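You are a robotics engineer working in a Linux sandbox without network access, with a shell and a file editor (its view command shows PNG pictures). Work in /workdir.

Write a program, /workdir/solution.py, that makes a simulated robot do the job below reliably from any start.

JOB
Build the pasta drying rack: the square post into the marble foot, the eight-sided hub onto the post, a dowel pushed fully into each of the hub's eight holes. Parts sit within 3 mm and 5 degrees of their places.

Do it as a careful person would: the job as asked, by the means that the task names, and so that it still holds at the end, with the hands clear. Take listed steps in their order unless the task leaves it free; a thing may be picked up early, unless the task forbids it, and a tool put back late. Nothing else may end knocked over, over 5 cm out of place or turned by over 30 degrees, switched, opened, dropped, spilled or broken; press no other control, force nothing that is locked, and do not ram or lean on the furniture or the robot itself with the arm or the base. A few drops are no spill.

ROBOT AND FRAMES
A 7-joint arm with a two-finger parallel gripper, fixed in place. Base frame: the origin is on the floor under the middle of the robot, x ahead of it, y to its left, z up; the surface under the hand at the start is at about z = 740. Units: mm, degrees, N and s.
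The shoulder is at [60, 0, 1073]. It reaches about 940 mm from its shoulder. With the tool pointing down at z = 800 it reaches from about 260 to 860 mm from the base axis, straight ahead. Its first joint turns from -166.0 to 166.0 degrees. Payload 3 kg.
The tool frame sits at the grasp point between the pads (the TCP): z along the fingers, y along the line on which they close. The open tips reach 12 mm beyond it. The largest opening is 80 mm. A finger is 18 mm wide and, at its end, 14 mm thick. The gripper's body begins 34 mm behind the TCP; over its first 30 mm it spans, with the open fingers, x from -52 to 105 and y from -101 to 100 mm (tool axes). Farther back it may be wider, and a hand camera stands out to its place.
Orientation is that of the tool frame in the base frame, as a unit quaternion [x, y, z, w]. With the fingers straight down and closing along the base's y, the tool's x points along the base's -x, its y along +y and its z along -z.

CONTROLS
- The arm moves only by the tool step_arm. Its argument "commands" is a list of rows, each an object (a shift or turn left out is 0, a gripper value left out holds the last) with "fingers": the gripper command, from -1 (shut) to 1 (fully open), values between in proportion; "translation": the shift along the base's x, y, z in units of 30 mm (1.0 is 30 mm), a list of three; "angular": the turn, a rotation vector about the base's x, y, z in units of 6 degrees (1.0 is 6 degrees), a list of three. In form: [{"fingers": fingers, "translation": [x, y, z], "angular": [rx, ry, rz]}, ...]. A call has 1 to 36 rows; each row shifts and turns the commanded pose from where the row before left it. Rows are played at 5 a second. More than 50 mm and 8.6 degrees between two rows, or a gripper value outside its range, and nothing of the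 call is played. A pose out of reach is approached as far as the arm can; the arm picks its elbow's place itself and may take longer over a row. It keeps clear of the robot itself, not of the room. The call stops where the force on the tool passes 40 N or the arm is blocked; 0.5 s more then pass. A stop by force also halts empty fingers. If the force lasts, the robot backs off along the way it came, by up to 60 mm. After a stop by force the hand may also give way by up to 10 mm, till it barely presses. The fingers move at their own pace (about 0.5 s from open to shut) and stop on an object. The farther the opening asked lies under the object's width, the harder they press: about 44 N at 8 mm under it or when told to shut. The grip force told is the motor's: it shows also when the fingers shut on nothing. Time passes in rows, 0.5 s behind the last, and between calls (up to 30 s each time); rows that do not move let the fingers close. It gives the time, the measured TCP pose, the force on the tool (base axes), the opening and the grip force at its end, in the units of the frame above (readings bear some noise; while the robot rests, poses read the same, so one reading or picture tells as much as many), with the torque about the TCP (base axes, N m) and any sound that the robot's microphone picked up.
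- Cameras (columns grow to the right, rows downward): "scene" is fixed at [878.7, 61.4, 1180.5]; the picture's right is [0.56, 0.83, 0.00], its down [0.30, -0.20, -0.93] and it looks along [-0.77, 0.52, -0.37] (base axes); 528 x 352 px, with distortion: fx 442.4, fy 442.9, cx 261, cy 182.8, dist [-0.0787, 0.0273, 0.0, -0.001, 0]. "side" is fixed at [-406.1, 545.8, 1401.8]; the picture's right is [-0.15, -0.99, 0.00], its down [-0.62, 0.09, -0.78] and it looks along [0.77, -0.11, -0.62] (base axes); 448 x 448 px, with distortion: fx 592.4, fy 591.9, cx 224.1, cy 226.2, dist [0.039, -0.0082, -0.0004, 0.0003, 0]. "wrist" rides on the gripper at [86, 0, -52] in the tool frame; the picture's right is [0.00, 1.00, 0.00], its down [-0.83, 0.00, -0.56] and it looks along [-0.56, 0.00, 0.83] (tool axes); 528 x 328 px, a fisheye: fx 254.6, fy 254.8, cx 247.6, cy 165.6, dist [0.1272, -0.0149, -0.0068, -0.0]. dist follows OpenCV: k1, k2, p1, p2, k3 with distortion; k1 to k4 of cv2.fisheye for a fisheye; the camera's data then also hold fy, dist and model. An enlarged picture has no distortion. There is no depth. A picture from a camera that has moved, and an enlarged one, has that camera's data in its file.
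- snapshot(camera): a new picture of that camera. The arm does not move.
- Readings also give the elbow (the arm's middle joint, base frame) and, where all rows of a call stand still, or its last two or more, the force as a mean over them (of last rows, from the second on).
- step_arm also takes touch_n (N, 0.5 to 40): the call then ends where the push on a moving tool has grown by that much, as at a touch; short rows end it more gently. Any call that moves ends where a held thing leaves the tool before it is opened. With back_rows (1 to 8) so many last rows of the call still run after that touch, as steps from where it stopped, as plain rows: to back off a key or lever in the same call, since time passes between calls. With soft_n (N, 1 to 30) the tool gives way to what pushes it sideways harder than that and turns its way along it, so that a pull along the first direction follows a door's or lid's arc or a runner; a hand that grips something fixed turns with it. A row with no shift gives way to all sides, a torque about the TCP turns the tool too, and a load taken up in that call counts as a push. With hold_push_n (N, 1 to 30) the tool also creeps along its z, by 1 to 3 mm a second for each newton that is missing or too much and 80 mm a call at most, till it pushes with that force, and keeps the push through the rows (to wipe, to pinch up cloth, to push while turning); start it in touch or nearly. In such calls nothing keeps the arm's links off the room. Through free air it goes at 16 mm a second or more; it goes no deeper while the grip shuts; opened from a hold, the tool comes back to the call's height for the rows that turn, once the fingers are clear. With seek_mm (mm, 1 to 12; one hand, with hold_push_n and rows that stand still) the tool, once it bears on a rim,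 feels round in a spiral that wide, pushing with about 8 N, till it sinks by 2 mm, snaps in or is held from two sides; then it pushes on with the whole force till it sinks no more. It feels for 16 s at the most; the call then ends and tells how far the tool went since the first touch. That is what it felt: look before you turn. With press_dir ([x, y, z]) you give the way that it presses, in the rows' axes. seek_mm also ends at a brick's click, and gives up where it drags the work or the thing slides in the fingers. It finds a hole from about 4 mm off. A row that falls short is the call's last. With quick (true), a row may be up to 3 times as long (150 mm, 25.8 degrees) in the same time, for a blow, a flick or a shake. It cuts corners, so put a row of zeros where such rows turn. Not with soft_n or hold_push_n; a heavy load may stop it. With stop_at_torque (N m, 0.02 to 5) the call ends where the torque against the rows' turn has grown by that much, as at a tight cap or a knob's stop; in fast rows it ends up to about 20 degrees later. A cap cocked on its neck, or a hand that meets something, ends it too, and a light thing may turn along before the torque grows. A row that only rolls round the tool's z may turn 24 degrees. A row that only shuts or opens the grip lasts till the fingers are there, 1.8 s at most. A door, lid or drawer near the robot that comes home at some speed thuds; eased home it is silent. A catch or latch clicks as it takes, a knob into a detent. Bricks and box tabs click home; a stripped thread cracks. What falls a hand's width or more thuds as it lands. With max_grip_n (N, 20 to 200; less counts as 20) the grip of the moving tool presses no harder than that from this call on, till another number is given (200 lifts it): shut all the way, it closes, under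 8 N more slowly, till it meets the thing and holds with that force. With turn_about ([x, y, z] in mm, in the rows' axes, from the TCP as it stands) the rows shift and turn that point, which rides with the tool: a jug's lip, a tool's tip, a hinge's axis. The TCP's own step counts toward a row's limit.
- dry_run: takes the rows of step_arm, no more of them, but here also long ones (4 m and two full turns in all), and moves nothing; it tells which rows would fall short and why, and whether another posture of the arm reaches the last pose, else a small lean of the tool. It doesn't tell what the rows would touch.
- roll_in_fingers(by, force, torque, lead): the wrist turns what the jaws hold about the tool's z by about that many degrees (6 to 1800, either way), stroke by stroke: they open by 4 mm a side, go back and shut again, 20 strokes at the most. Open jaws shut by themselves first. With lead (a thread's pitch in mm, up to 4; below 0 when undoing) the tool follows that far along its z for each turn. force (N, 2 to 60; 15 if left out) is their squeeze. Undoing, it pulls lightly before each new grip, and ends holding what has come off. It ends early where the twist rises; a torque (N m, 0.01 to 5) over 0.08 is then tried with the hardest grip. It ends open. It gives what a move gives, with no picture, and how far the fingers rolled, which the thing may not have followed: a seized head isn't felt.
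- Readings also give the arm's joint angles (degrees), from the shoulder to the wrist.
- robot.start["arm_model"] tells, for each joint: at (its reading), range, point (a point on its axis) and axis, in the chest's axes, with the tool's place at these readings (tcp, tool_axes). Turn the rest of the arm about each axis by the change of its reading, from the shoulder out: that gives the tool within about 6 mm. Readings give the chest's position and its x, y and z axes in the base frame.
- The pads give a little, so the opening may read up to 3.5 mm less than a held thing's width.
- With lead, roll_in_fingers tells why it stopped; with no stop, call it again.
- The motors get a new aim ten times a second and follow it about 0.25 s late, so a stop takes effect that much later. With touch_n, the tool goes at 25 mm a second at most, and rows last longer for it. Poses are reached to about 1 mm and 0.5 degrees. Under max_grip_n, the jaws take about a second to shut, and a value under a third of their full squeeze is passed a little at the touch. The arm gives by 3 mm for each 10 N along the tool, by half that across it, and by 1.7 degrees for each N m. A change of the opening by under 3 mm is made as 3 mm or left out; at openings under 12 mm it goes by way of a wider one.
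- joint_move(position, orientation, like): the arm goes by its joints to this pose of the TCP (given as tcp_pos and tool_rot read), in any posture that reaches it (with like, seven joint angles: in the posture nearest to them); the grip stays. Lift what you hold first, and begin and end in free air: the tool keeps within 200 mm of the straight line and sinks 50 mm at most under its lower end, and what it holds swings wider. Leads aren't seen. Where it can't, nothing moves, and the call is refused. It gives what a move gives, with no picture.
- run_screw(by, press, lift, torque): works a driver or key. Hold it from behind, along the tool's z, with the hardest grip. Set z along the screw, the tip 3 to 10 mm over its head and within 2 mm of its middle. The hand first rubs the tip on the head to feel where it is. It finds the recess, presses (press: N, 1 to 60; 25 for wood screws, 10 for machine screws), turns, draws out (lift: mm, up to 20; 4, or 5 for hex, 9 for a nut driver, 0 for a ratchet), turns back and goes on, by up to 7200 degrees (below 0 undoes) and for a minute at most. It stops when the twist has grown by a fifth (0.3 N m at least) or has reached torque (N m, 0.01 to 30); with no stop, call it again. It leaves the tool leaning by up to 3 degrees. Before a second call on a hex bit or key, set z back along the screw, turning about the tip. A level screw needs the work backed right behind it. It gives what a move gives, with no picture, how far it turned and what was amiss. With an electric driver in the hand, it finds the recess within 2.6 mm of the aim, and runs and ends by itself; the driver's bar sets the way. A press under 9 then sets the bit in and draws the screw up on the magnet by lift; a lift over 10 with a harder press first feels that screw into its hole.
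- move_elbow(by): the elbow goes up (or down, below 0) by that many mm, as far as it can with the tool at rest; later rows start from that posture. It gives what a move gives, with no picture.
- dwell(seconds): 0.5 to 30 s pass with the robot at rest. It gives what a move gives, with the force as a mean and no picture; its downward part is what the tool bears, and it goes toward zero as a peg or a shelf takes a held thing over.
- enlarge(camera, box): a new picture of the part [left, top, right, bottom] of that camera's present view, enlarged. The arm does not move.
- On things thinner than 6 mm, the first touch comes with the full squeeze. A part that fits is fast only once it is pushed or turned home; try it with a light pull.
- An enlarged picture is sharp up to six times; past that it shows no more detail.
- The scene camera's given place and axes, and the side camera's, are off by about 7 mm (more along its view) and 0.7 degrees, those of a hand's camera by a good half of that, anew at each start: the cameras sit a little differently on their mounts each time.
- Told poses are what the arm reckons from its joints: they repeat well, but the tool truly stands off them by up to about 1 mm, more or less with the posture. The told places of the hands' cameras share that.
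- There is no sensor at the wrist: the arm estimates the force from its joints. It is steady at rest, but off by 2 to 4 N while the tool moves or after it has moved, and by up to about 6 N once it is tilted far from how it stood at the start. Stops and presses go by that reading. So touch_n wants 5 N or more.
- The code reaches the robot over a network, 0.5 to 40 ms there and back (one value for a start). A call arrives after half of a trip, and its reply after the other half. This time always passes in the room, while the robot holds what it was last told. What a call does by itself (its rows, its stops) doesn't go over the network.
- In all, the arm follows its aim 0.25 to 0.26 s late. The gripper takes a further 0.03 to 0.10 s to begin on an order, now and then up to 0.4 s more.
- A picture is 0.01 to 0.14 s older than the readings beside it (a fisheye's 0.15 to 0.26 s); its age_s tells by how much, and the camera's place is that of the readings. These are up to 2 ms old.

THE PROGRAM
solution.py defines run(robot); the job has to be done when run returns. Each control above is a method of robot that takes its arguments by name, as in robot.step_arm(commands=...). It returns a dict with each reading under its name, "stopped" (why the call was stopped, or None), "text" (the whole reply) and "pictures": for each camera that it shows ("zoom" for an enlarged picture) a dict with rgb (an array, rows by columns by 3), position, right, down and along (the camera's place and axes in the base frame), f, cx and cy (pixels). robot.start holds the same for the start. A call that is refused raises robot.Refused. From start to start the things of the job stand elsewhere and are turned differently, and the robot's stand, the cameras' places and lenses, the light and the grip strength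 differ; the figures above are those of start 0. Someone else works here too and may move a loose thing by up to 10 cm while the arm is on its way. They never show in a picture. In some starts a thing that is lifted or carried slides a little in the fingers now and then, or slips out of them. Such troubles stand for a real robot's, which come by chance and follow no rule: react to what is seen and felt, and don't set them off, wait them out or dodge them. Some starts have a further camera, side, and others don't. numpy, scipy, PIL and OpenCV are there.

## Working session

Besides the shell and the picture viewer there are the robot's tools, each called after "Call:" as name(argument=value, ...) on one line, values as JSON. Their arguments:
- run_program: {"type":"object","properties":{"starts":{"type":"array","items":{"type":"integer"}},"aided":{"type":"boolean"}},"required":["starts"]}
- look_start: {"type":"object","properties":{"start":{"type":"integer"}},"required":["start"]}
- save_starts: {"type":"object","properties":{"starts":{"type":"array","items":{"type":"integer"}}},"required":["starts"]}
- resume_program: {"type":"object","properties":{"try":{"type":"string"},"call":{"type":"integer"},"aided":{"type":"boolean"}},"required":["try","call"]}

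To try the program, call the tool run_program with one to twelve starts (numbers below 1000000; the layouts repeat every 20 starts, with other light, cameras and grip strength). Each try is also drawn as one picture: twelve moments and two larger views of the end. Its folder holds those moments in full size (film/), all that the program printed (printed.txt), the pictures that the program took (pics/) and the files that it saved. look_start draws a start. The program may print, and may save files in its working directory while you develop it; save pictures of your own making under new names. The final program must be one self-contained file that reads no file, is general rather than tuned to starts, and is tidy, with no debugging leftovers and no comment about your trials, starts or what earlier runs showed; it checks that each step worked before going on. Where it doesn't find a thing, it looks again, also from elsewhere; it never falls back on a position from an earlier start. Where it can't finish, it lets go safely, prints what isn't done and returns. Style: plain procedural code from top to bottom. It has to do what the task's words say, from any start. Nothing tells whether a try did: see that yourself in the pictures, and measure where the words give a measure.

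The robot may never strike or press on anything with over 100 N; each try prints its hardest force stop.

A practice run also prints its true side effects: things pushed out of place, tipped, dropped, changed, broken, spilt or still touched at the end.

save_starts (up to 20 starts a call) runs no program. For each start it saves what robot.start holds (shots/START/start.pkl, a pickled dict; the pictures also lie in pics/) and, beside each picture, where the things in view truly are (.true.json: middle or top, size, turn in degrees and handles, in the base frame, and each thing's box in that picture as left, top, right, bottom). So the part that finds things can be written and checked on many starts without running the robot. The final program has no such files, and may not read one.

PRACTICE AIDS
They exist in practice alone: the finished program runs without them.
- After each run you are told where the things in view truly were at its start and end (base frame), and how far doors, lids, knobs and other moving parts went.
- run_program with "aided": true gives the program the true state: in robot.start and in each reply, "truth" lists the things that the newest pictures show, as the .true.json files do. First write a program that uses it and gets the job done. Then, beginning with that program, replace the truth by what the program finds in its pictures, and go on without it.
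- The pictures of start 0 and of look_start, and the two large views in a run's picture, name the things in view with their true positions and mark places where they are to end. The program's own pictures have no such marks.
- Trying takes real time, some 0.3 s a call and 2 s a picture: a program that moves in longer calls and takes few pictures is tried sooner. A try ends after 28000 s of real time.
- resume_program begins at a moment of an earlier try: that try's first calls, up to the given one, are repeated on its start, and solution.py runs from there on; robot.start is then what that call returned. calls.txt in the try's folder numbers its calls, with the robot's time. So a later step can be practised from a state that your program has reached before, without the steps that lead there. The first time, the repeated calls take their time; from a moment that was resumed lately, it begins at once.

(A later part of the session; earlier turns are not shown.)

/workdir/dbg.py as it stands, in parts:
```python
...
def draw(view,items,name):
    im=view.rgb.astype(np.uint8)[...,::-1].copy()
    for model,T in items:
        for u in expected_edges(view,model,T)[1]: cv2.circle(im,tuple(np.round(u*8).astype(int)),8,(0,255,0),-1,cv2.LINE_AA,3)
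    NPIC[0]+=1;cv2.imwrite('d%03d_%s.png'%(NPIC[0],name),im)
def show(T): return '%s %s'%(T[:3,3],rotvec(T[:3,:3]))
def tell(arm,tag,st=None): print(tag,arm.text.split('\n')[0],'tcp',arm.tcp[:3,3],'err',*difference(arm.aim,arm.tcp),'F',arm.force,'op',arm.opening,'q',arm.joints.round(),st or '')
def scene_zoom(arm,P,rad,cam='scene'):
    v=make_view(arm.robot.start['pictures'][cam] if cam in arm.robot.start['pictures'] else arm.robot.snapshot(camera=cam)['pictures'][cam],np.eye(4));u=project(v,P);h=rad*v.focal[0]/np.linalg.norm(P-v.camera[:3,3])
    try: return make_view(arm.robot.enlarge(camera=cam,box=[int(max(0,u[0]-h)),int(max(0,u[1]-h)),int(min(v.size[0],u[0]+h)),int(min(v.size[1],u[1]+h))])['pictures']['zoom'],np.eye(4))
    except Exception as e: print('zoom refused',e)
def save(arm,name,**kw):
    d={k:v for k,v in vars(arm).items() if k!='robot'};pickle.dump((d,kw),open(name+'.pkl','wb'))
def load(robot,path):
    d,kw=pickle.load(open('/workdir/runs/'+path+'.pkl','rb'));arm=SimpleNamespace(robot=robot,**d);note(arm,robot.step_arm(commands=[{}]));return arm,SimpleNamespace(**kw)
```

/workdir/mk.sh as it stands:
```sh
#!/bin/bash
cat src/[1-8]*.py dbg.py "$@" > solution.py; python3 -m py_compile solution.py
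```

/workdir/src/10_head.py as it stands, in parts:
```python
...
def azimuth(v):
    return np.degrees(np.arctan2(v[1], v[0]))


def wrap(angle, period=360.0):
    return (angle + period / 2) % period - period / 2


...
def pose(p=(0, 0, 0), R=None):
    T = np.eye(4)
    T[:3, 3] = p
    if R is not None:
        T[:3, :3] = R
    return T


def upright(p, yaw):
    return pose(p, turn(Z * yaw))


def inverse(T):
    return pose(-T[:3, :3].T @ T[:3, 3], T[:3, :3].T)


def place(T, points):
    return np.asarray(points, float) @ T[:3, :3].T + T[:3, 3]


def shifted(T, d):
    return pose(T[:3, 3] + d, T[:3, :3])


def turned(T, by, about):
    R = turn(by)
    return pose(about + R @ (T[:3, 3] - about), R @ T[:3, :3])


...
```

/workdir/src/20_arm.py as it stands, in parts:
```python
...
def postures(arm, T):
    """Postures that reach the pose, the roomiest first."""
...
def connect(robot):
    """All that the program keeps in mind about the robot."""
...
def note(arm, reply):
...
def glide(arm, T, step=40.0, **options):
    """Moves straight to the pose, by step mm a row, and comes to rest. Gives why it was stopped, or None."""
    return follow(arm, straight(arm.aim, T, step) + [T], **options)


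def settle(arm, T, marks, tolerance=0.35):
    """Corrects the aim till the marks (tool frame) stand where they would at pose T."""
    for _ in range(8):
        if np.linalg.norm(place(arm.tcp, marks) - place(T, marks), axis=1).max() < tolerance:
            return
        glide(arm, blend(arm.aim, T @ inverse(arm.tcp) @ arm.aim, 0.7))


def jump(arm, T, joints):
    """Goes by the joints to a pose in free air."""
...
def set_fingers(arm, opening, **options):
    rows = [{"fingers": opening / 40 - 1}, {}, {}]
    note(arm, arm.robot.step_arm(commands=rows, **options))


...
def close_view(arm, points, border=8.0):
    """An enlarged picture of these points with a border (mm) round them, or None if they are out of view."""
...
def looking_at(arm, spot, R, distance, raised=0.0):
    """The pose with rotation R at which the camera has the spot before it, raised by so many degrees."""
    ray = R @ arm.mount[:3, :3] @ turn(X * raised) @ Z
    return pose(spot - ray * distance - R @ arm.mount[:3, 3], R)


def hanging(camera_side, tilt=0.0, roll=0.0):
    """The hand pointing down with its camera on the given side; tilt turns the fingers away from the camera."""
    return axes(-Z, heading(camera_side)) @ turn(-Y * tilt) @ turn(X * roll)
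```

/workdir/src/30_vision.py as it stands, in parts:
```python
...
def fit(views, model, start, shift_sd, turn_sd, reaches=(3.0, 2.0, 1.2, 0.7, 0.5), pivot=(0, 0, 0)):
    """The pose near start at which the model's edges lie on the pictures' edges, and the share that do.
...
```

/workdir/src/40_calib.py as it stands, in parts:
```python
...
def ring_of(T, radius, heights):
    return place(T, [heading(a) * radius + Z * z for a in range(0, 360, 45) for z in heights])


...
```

```bash
cd /workdir; cat > exp4.py <<'E'
def run(robot):
    st=pickle.load(open('/workdir/shots/0/start.pkl','rb'))
    arm=connect(SimpleNamespace(start=st));arm.robot=robot
    arm.mount_error,foot,held,arm.aim=pickle.load(open('/workdir/runs/006_start0/state.pkl','rb'))
    note(arm,robot.step_arm(commands=[{}]));arm.aim=arm.tcp
    set_fingers(arm,50);tell(arm,'open')
    tell(arm,'back',glide(arm,arm.aim@pose(-Z*70),20))
    tell(arm,'up',glide(arm,shifted(arm.aim,Z*200)))
    hub=upright([97,535.8,740.3],43)
    inward=azimuth(arm.points[0]-hub[:3,3])
    T=looking_at(arm,place(hub,Z*40),hanging(inward,15),230);q=postures(arm,T)[0]
    tell(arm,'jump',jump(arm,shifted(T,Z*150),q));set_fingers(arm,60);tell(arm,'look',glide(arm,T))
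    v=close_view(arm,ring_of(hub,43,(0,52,78)),12)
    hub,quality=fit([v],hub_edges,hub,(3,3,1),(.1,.1,3));print('hub',show(hub),quality);draw(v,[(hub_edges,hub)],'hublow')
    G=pose(place(hub,Z*66),hanging(inward))
    tell(arm,'pre',glide(arm,shifted(G,Z*45)))
    v=close_view(arm,ring_of(hub,43,(28,52,78)),8)
    hub,quality=fit([v],hub_edges,hub,(3,3,1),(.1,.1,3));print('hub',show(hub),quality);draw(v,[(hub_edges,hub)],'hub')
    G=pose(place(hub,Z*66),hanging(inward))
    tell(arm,'down',glide(arm,G,10,touch_n=10));set_fingers(arm,0);tell(arm,'grip')
    held=inverse(arm.tcp)@hub
    def inhand(tag):
        nonlocal held
        P=arm.tcp@held
        v=close_view(arm,ring_of(P,43,(28,52)),6)
        P2,quality=fit([v],hub_edges,P,2,2,pivot=Z*66);held=inverse(v.tcp)@P2
        print(tag,'held',held[:3,3],'knob',place(held,Z*66),held[:3,2],azimuth(held[:3,0]),quality,arm.opening);draw(v,[(hub_edges,P2)],tag)
    inhand('grip')
    tell(arm,'lift',glide(arm,shifted(arm.aim,Z*340)));inhand('lift')
    post=foot@pose(Z*130)
    yaw=azimuth((arm.tcp@held)[:3,0]);yaw+=wrap(azimuth(foot[:3,0])-yaw,90)
    T=upright(place(post,Z*135),yaw)@inverse(held)
    tell(arm,'over',glide(arm,shifted(T,-T[:3,0]*60)))
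    v=close_view(arm,ring_of(post,17,(120,60)),12)
    post,quality=fit([v],post_edges,post,(.3,.3,.7),(1,1,.5),(4,3,2,1,.5),pivot=-Z*100);print('post top',place(post,Z*120),post[:3,2],azimuth(post[:3,0]),quality);draw(v,[(post_edges,post)],'post')
    inhand('over')
    T=post@pose(Z*124);T=turned(T,post[:3,2]*90*round((yaw-azimuth(T[:3,0]))/90),T[:3,3])@inverse(held)
    tell(arm,'over',glide(arm,shifted(T,Z*10),20));glide(arm,T);settle(arm,T,place(held,[Z*0]));tell(arm,'settled')
    scene_zoom(arm,place(post,Z*130),50)
    save(arm,'s',foot=foot,held=held,post=post)
    s=glide(arm,shifted(arm.aim,-Z*36),3,touch_n=8);tell(arm,'down',s);print('in',place(inverse(post)@arm.tcp@held,Z*0))
    scene_zoom(arm,place(post,Z*130),50)
    r=robot.step_arm(commands=[{}]*5,hold_push_n=15,seek_mm=5,press_dir=[0,0,-1]);note(arm,r);print(r['text'][-420:]);print('in',place(inverse(post)@arm.tcp@held,Z*0))
    arm.aim=arm.tcp
    r=robot.step_arm(commands=[{}]*15,hold_push_n=20,press_dir=[0,0,-1]);note(arm,r);tell(arm,'push');print('in',place(inverse(post)@arm.tcp@held,Z*0))
    inhand('pushed');hub=arm.tcp@held
    arm.aim=arm.tcp;set_fingers(arm,50);glide(arm,shifted(arm.aim,Z*60),20)
    v=close_view(arm,ring_of(hub,43,(28,52,78)),8)
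    hub,quality=fit([v],hub_edges,hub,3,2);print('hub',show(hub),quality);draw(v,[(hub_edges,hub)],'hub')
    scene_zoom(arm,place(post,Z*130),50)
    save(arm,'e',foot=foot,hub=hub,post=post)
E
./mk.sh exp4.py; tail -2 runs/008_start0/calls.txt
```

```text
59 77.7 s snapshot
60 77.7 s enlarge
```

Call:
resume_program(try="runs/008_start0", call=60, aided=true)

```text
start 0: the program ran to its end; ended at 136 s after 41 calls; force stops 0; side effects: none; picture: runs/009_start0/film.png
truly, at the start (base frame, mm): marble foot middle [235.0, 616.0, 767.0], turned -130.0 degrees; square post middle [430.0, 653.0, 752.0], turned -49.0 degrees; eight-sided hub middle [97.0, 537.0, 779.0], turned 43.0 degrees; dowel middle [259.0, 375.0, 758.0], turned 38.0 degrees; dowel middle [286.0, 395.0, 758.0], turned 38.0 degrees; dowel middle [313.0, 416.0, 758.0], turned 38.0 degrees; dowel middle [340.0, 437.0, 758.0], turned 38.0 degrees; dowel middle [367.0, 458.0, 758.0], turned 38.0 degrees; dowel middle [394.0, 479.0, 758.0], turned 38.0 degrees; dowel middle [421.0, 499.0, 758.0], turned 38.0 degrees; dowel middle [448.0, 520.0, 758.0], turned 38.0 degrees; dowel rest middle [354.0, 448.0, 749.0], turned -52.0 degrees; whey pan middle [474.0, 290.0, 751.0], turned 45.0 degrees
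truly, at the end (base frame, mm): marble foot middle [235.0, 615.0, 767.0], turned -130.0 degrees; square post middle [235.0, 615.0, 866.0], turned 140.0 degrees; eight-sided hub middle [235.0, 616.0, 997.0], turned 50.0 degrees; dowel middle [259.0, 375.0, 758.0], turned 38.0 degrees; dowel middle [286.0, 395.0, 758.0], turned 38.0 degrees; dowel middle [313.0, 416.0, 758.0], turned 38.0 degrees; dowel middle [340.0, 437.0, 758.0], turned 38.0 degrees; dowel middle [367.0, 458.0, 758.0], turned 38.0 degrees; dowel middle [394.0, 479.0, 758.0], turned 38.0 degrees; dowel middle [421.0, 499.0, 758.0], turned 38.0 degrees; dowel middle [448.0, 520.0, 758.0], turned 38.0 degrees; brown mailer right inner wall middle [61.0, 695.0, 741.0], turned to 0.0 degrees (shut 90.0, open 0.0); spice box middle [208.0, 824.0, 749.0], turned -45.0 degrees; dowel rest middle [354.0, 448.0, 749.0], turned -52.0 degrees; brown mailer right wall top middle [38.0, 717.0, 741.0], turned to 0.0 degrees (shut 90.0, open 0.0); brown mailer right back ear middle [72.0, 806.0, 741.0], turned to 0.0 degrees (shut 90.0, open 0.0)
truly, parts that move: brown mailer right inner wall turns from 90 (shut) to 0 (open) degrees: 0 at the start, 0 to 0 on the way, 0 at the end; brown mailer right wall top turns from 90 (shut) to 0 (open) degrees: 0 at the start, 0 to 0 on the way, 0 at the end; brown mailer right back ear turns from 90 (shut) to 0 (open) degrees: 0 at the start, 0 to 0 on the way, 0 at the end; brown mailer right front ear turns from 90 (shut) to 0 (open) degrees: -0 at the start, -0 to -0 on the way, -0 at the end; brown mailer right outer wall turns from 90 (shut) to 0 (open) degrees: -0 at the start, -0 to -0 on the way, -0 at the end
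3
pre t: 89.9 tcp [ 97.3 535.2 851. ] err [ 0.87  0.15 -0.61] [-0.16  0.01 -0.33] F [ 0.2 -0.2  0.7] op 59.5 q [ 82.  19.   4. 130.  -2.  31.   2.] 
hub [ 97.32 535.55 741.16] [-0.12  0.05 43.16] 0.9615384615384616
down t: 92.5 tcp [ 97.4 535.2 806.2] err [ 0.08 -0.5  -0.96] [-0.16  0.01 -0.33] F [ 1.2 -0.3  0.1] op 59.5 q [ 84.  25.   2. 129.  -2.  26.   2.] 
grip t: 93.8 tcp [ 97.4 535.2 806.2] err [ 0.08 -0.5  -0.96] [-0.16  0.01 -0.33] F [ 1.1 -0.4  0.4] op 26.0 q [ 84.  25.   2. 129.  -2.  26.   2.] 
grip held [ 0.04 -0.45 64.98] knob [-0.08 -0.17 -1.02] [-0.  0. -1.] -137.45777452723948 0.9125 26.0
lift t: 96.4 tcp [  98.3  535.7 1147.3] err [0.98 0.   0.14] [-0.24  0.09 -0.33] F [-0.7 -0.4 -1.6] op 26.0 q [ 79.  -4.   6. 112.   1.  72.  -0.] 
lift held [ 0.39 -0.24 65.21] knob [-0.55 -0.28 -0.78] [-0.01 -0.   -1.  ] -137.55922967094574 0.775 26.0
over t: 98.3 tcp [ 233.1  673.5 1070.6] err [ 1.33 -0.46 -0.82] [ 0.07  0.11 -0.31] F [ 0.6 -1.4 -0.9] op 26.0 q [ 76.  26.  -1.  82.   1.  71. -17.] 
post top [234.75 612.81 990.2 ] [-0.   -0.01  1.  ] 50.194872643252566 0.56875
over held [ 0.46 -0.22 65.23] knob [-0.62 -0.24 -0.76] [-0.02 -0.   -1.  ] -137.55715965883005 0.7777777777777778 26.0
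over t: 100.0 tcp [ 234.7  610.9 1069.3] err [ 0.5  -0.85 -0.12] [-0.32  0.27 -0.04] F [-0.2  0.  -1.7] op 26.0 q [ 74.  15.  -1. 100.   0.  65. -19.] 
settled t: 108.2 tcp [ 234.1  611.7 1059.9] err [ 0.31 -0.68 -0.  ] [-0.3  -0.09 -0.29] F [ 0.7 -0.4 -1.8] op 26.0 q [ 74.  15.  -0. 101.   0.  63. -19.] 
down t: 111.4 tcp [ 234.2  612.1 1024.3] err [ 0.41 -0.28  0.4 ] [-0.3  -0.09 -0.29] F [ 0.7 -1.   1.9] op 26.0 q [ 74.  17.   0. 103.   0.  59. -19.] 
in [-0.1   0.18 88.88]
, -4.1, 7.0]
mean force: [2.25, -0.72, 6.65]
torque: [-0.25, 0.14, -0.03]
opening: 26.0
grip_force: 44.0
joint angles: [72.5, 17.9, 1.6, 101.8, -0.1, 59.3, -18.3]
elbow: [110.9, 168.1, 1348.1]
joints allow a turn about the tool's z of: [140.0, -200.0]
the tool went since the first touch: [1.4, 4.7, -0.2]
chest position: [-0.3, -0.5, 1073.0]
chest axes: [[1.0, 0.0, 0.0001], [0.0, 1.0, 0.0002], [-0.0001, -0.0002, 1.0]]
in [ 4.1   2.33 88.74]
push t: 131.9 tcp [ 235.9  617.8 1023.9] err [ 0.2  1.  -0.3] [ 0.24 -0.07 -0.16] F [-3.  -5.  19.3] op 26.0 q [ 72.  18.   2. 102.   0.  59. -18.] 
in [ 5.26  2.92 88.44]
pushed held [ 3.37 -0.21 64.97] knob [-0.32 -0.21 -0.93] [-0.06 -0.   -1.  ] -137.91746798038076 0.7647058823529411 26.0
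hub [235.25 613.12 958.79] [-0.42  0.23 50.13] 0.9487179487179487
```

```bash
cd /workdir; ls; ls runs; cat src/10_head.py; cat src/20_arm.py
```

```text
__pycache__
base.py
dbg.py
exp1.py
exp2.py
exp3.py
exp4.py
feas.py
geo1.py
hand.py
mk.sh
mont.py
pics
rect.py
runs
shots
solution.py
src
start0
tab.py
tdet.py
tmp
002_start1
003_start0
004_start0
005_start0
006_start0
007_start0
008_start0
009_start0
"""Builds the pasta drying rack: the post into the foot, the hub onto the post, eight dowels into the hub.

The hand camera finds every part and measures it by fitting its edges. Poses are 4 x 4 matrices in the
base frame; lengths are in mm and angles in degrees.
"""
from types import SimpleNamespace

import cv2
import numpy as np
from scipy.optimize import least_squares
from scipy.spatial.transform import Rotation

X, Y, Z = np.eye(3)
TABLE = 740.0

# The parts. Foot and hub have their origin in the middle of their underside; post and dowel have it in
# their middle and lie along their z.
FOOT_RADIUS, MARBLE_TOP, COLLAR_TOP = 80.0, 30.0, 55.0
COLLAR_HALF, SOCKET_HALF, SOCKET_FLOOR = 21.0, 12.2, 10.0
POST_HALF, POST_LENGTH = 12.0, 240.0
HUB_HALF, HUB_UNDERSIDE, HUB_TOP, HUB_SOCKET = 40.0, 28.0, 52.0, 28.0
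HOLE_HEIGHT, HOLE_RADIUS, HOLE_DEPTH = 40.0, 6.15, 25.0
KNOB_RADIUS, KNOB_TOP = 13.0, 78.0
DOWEL_RADIUS, DOWEL_LENGTH, DOWEL_ON_REST = 6.0, 160.0, 18.0

# The arm: from shoulder to wrist when stretched, and where the wrist lies from the TCP.
ARM_LENGTH, WRIST_BEHIND, WRIST_ASIDE = 719.4, 207.2, 88.0


class Trouble(Exception):
    """A step that can't be finished."""


# ---------------------------------------------------------------- geometry

def unit(v):
    v = np.asarray(v, float)
    return v / np.maximum(np.linalg.norm(v, axis=-1, keepdims=True), 1e-12)


def level(v):
    """The level direction of a vector."""
    return unit([v[0], v[1], 0.0])


def heading(angle):
    return np.array([np.cos(np.radians(angle)), np.sin(np.radians(angle)), 0.0])


def azimuth(v):
    return np.degrees(np.arctan2(v[1], v[0]))


def wrap(angle, period=360.0):
    return (angle + period / 2) % period - period / 2


def angle_between(a, b):
    return np.degrees(np.arccos(np.clip(unit(a) @ unit(b), -1, 1)))


def turn(rotvec):
    return Rotation.from_rotvec(np.array(rotvec, float), degrees=True).as_matrix()


def rotvec(R):
    return Rotation.from_matrix(R).as_rotvec(degrees=True)


def axes(z, x):
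    """The rotation with this z axis, and an x axis as near to the given one as can be."""
    z = unit(z)
    x = unit(x - z * (x @ z))
    return np.column_stack([x, np.cross(z, x), z])


def pose(p=(0, 0, 0), R=None):
    T = np.eye(4)
    T[:3, 3] = p
    if R is not None:
        T[:3, :3] = R
    return T


def upright(p, yaw):
    return pose(p, turn(Z * yaw))


def inverse(T):
    return pose(-T[:3, :3].T @ T[:3, 3], T[:3, :3].T)


def place(T, points):
    return np.asarray(points, float) @ T[:3, :3].T + T[:3, 3]


def shifted(T, d):
    return pose(T[:3, 3] + d, T[:3, :3])


def turned(T, by, about):
    R = turn(by)
    return pose(about + R @ (T[:3, 3] - about), R @ T[:3, :3])


def difference(A, B):
    """The shift and the turn that lead from pose A to pose B."""
    return B[:3, 3] - A[:3, 3], rotvec(B[:3, :3] @ A[:3, :3].T)


def blend(A, B, t):
    d, w = difference(A, B)
    return pose(A[:3, 3] + t * d, turn(t * w) @ A[:3, :3])


def distance_to_segment(points, a, b):
    t = np.clip((points - a) @ (b - a) / max((b - a) @ (b - a), 1e-9), 0, 1)
    return np.linalg.norm(points - a - t[..., None] * (b - a), axis=-1)


def ends(T, length):
    return place(T, [-Z * length / 2, Z * length / 2])


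# ---------------------------------------------------------------- the arm's joints

def chain(arm, joints):
    """The tool's pose at these joint angles, with a point on each joint's axis and that axis."""
    T, points, directions = np.eye(4), [], []
    for point, axis, change in zip(arm.points, arm.axes, np.radians(joints - arm.zero)):
        points.append(T[:3, :3] @ point + T[:3, 3])
        directions.append(T[:3, :3] @ axis)
        R = cv2.Rodrigues(axis * change)[0]
        T = T @ pose(point - R @ point, R)
    return T @ arm.tool, np.array(points), np.array(directions)


def stretch_left(arm, T):
    """By how much the arm could still be stretched at this pose."""
    to_shoulder = arm.points[0] - place(T, -Z * WRIST_BEHIND)
    along = to_shoulder @ T[:3, 2]
    return ARM_LENGTH - np.hypot(np.linalg.norm(to_shoulder - along * T[:3, 2]) - WRIST_ASIDE, along)


def solve(arm, T, seed):
    """Joint angles near the seed that reach the pose with the elbow up, or None."""
    joints = np.array(seed, float)
    low, high = arm.range[:, 0] + 3, arm.range[:, 1] - 3
    low[3] = max(low[3], 28)
    for count in range(70):
        now, points, directions = chain(arm, joints)
        d, w = difference(now, T)
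        if count > 12 and np.linalg.norm(d) < 0.5 and np.linalg.norm(w) < 0.2:
            return joints
        J = np.vstack([np.cross(directions, now[:3, 3] - points).T / 300, directions.T])
        pinv = J.T @ np.linalg.inv(J @ J.T + 1e-3 * np.eye(6))
        step = pinv @ np.r_[np.degrees(d / 300), w]
        if count < 12:
            wish = np.maximum(low + 25 - joints, 0) - np.maximum(joints - high + 25, 0)
            wish[2] -= 0.5 * joints[2]
            step += (np.eye(7) - pinv @ J) @ wish
        joints = np.clip(joints + step * min(1, 20 / max(abs(step).max(), 1e-9)), low, high)
    return None


def postures(arm, T):
    """Postures that reach the pose, the roomiest first."""
    if stretch_left(arm, T) < 0:
        return []
    side = azimuth(place(T, -Z * WRIST_BEHIND) - arm.points[0])
    found = []
    for wrist in (0, 70, -70):
        seed = np.array([side, 20, 0, 100, wrist, 60 + 0.7 * angle_between(T[:3, 2], -Z), 0.0])
        now = chain(arm, seed)[0]
        aligned = turn(np.degrees(np.cross(now[:3, 2], T[:3, 2]))) @ now[:3, 0]
        roll = azimuth(T[:3, :3].T @ aligned)
        seed[6] = wrap(-roll - arm.range[6].mean()) + arm.range[6].mean()
        joints = solve(arm, T, seed)
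        if joints is not None and all(abs(joints - other).max() > 25 for other in found):
            found.append(joints)
        if found and T[2, 2] < -0.7:
            break
    return sorted(found, key=lambda joints: -joint_room(arm, joints))


def joint_room(arm, joints):
    return np.minimum(joints - arm.range[:, 0], arm.range[:, 1] - joints).min()


# ---------------------------------------------------------------- moving

def connect(robot):
    """All that the program keeps in mind about the robot."""
    start, model = robot.start, robot.start["arm_model"]
    chest = pose(start["chest position"], np.array(start["chest axes"]).T)
    arm = SimpleNamespace(
        robot=robot, zero=np.array(model["at"]), range=np.array(model["range"]),
        points=place(chest, model["point"]), axes=unit(np.array(model["axis"]) @ chest[:3, :3].T),
        tool=chest @ pose(model["tcp"], axes(model["tool_axes"][2], np.array(model["tool_axes"][0]))),
        lens=make_view(start["pictures"]["wrist"], np.eye(4)), mount_error=np.eye(4), table=TABLE)
    note(arm, start)
    arm.aim = arm.tcp
    arm.mount = inverse(arm.tcp) @ arm.lens.told
    return arm


def note(arm, reply):
    arm.tcp = pose(reply["tcp_pos"], Rotation.from_quat(reply["tool_rot"]).as_matrix())
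    arm.joints = np.array(reply["joint angles"])
    arm.force = np.array(reply["wrist_force"])
    arm.opening = reply["opening"]
    arm.text = reply["text"]
    return reply["stopped"]


def follow(arm, path, **options):
    """Plays one row for each pose of the path. Gives why it was stopped, or None."""
    for first in range(0, len(path), 36):
        rows = []
        for T in path[first:first + 36]:
            d, w = difference(arm.aim, T)
            rows.append({"translation": (d / 30).tolist(), "angular": (w / 6).tolist()})
            arm.aim = T
        stopped = note(arm, arm.robot.step_arm(commands=rows, **options))
        if stopped:
            arm.aim = arm.tcp
            return stopped
    return None


def straight(A, B, step=40.0):
    d, w = difference(A, B)
    count = int(max(1, np.ceil(np.linalg.norm(d) / step), np.ceil(np.linalg.norm(w) / min(8.0, step / 2))))
    return [blend(A, B, (i + 1) / count) for i in range(count)]


def glide(arm, T, step=40.0, **options):
    """Moves straight to the pose, by step mm a row, and comes to rest. Gives why it was stopped, or None."""
    return follow(arm, straight(arm.aim, T, step) + [T], **options)


def settle(arm, T, marks, tolerance=0.35):
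    """Corrects the aim till the marks (tool frame) stand where they would at pose T."""
    for _ in range(8):
        if np.linalg.norm(place(arm.tcp, marks) - place(T, marks), axis=1).max() < tolerance:
            return
        glide(arm, blend(arm.aim, T @ inverse(arm.tcp) @ arm.aim, 0.7))


def jump(arm, T, joints):
    """Goes by the joints to a pose in free air."""
    stopped = note(arm, arm.robot.joint_move(
        position=T[:3, 3].tolist(), orientation=Rotation.from_matrix(T[:3, :3]).as_quat().tolist(),
        like=joints.tolist()))
    arm.aim = arm.tcp
    return stopped


def set_fingers(arm, opening, **options):
    rows = [{"fingers": opening / 40 - 1}, {}, {}]
    note(arm, arm.robot.step_arm(commands=rows, **options))


# ---------------------------------------------------------------- the hand camera

def finger_blockers(arm):
    rods = []
    for side in (1, -1):
        pad = side * (arm.opening / 2 + 7)
        for x in (-5, 5):
            rods.append((*place(arm.tcp, [[x, pad, 7], [x, pad, -6]]), 9.0))
            rods.append((*place(arm.tcp, [[x, pad + side * 4, -6], [x, pad + side * 14, -34]]), 10.0))
    return rods


def hand_view(arm, picture):
    view = make_view(picture, arm.mount_error)
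    view.blockers = finger_blockers(arm)
    view.tcp = view.told @ inverse(arm.mount)
    return view


def wide_view(arm):
    return hand_view(arm, arm.robot.snapshot(camera="wrist")["pictures"]["wrist"])


def close_view(arm, points, border=8.0):
    """An enlarged picture of these points with a border (mm) round them, or None if they are out of view."""
    lens = arm.lens
    lens.camera = arm.tcp @ arm.mount @ arm.mount_error
    pixels = project(lens, points)
    pad = border * lens.focal[0] / np.linalg.norm(points - lens.camera[:3, 3], axis=1)[:, None]
    wide = np.linalg.norm((pixels - lens.centre) / lens.focal, axis=1) < 0.95
    if not (wide & in_picture(lens, pixels, 0)).any():
        return None
    low, high = (pixels - pad)[wide].min(0), (pixels + pad)[wide].max(0)
    middle, half = (low + high) / 2, np.maximum((high - low) / 2, 20)
    box = np.r_[np.maximum(middle - half, 0), np.minimum(middle + half, lens.size)]
    picture = arm.robot.enlarge(camera="wrist", box=[int(round(b)) for b in box])["pictures"]["zoom"]
    return hand_view(arm, picture)


def looking_at(arm, spot, R, distance, raised=0.0):
    """The pose with rotation R at which the camera has the spot before it, raised by so many degrees."""
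    ray = R @ arm.mount[:3, :3] @ turn(X * raised) @ Z
    return pose(spot - ray * distance - R @ arm.mount[:3, 3], R)


def hanging(camera_side, tilt=0.0, roll=0.0):
    """The hand pointing down with its camera on the given side; tilt turns the fingers away from the camera."""
    return axes(-Z, heading(camera_side)) @ turn(-Y * tilt) @ turn(X * roll)
```

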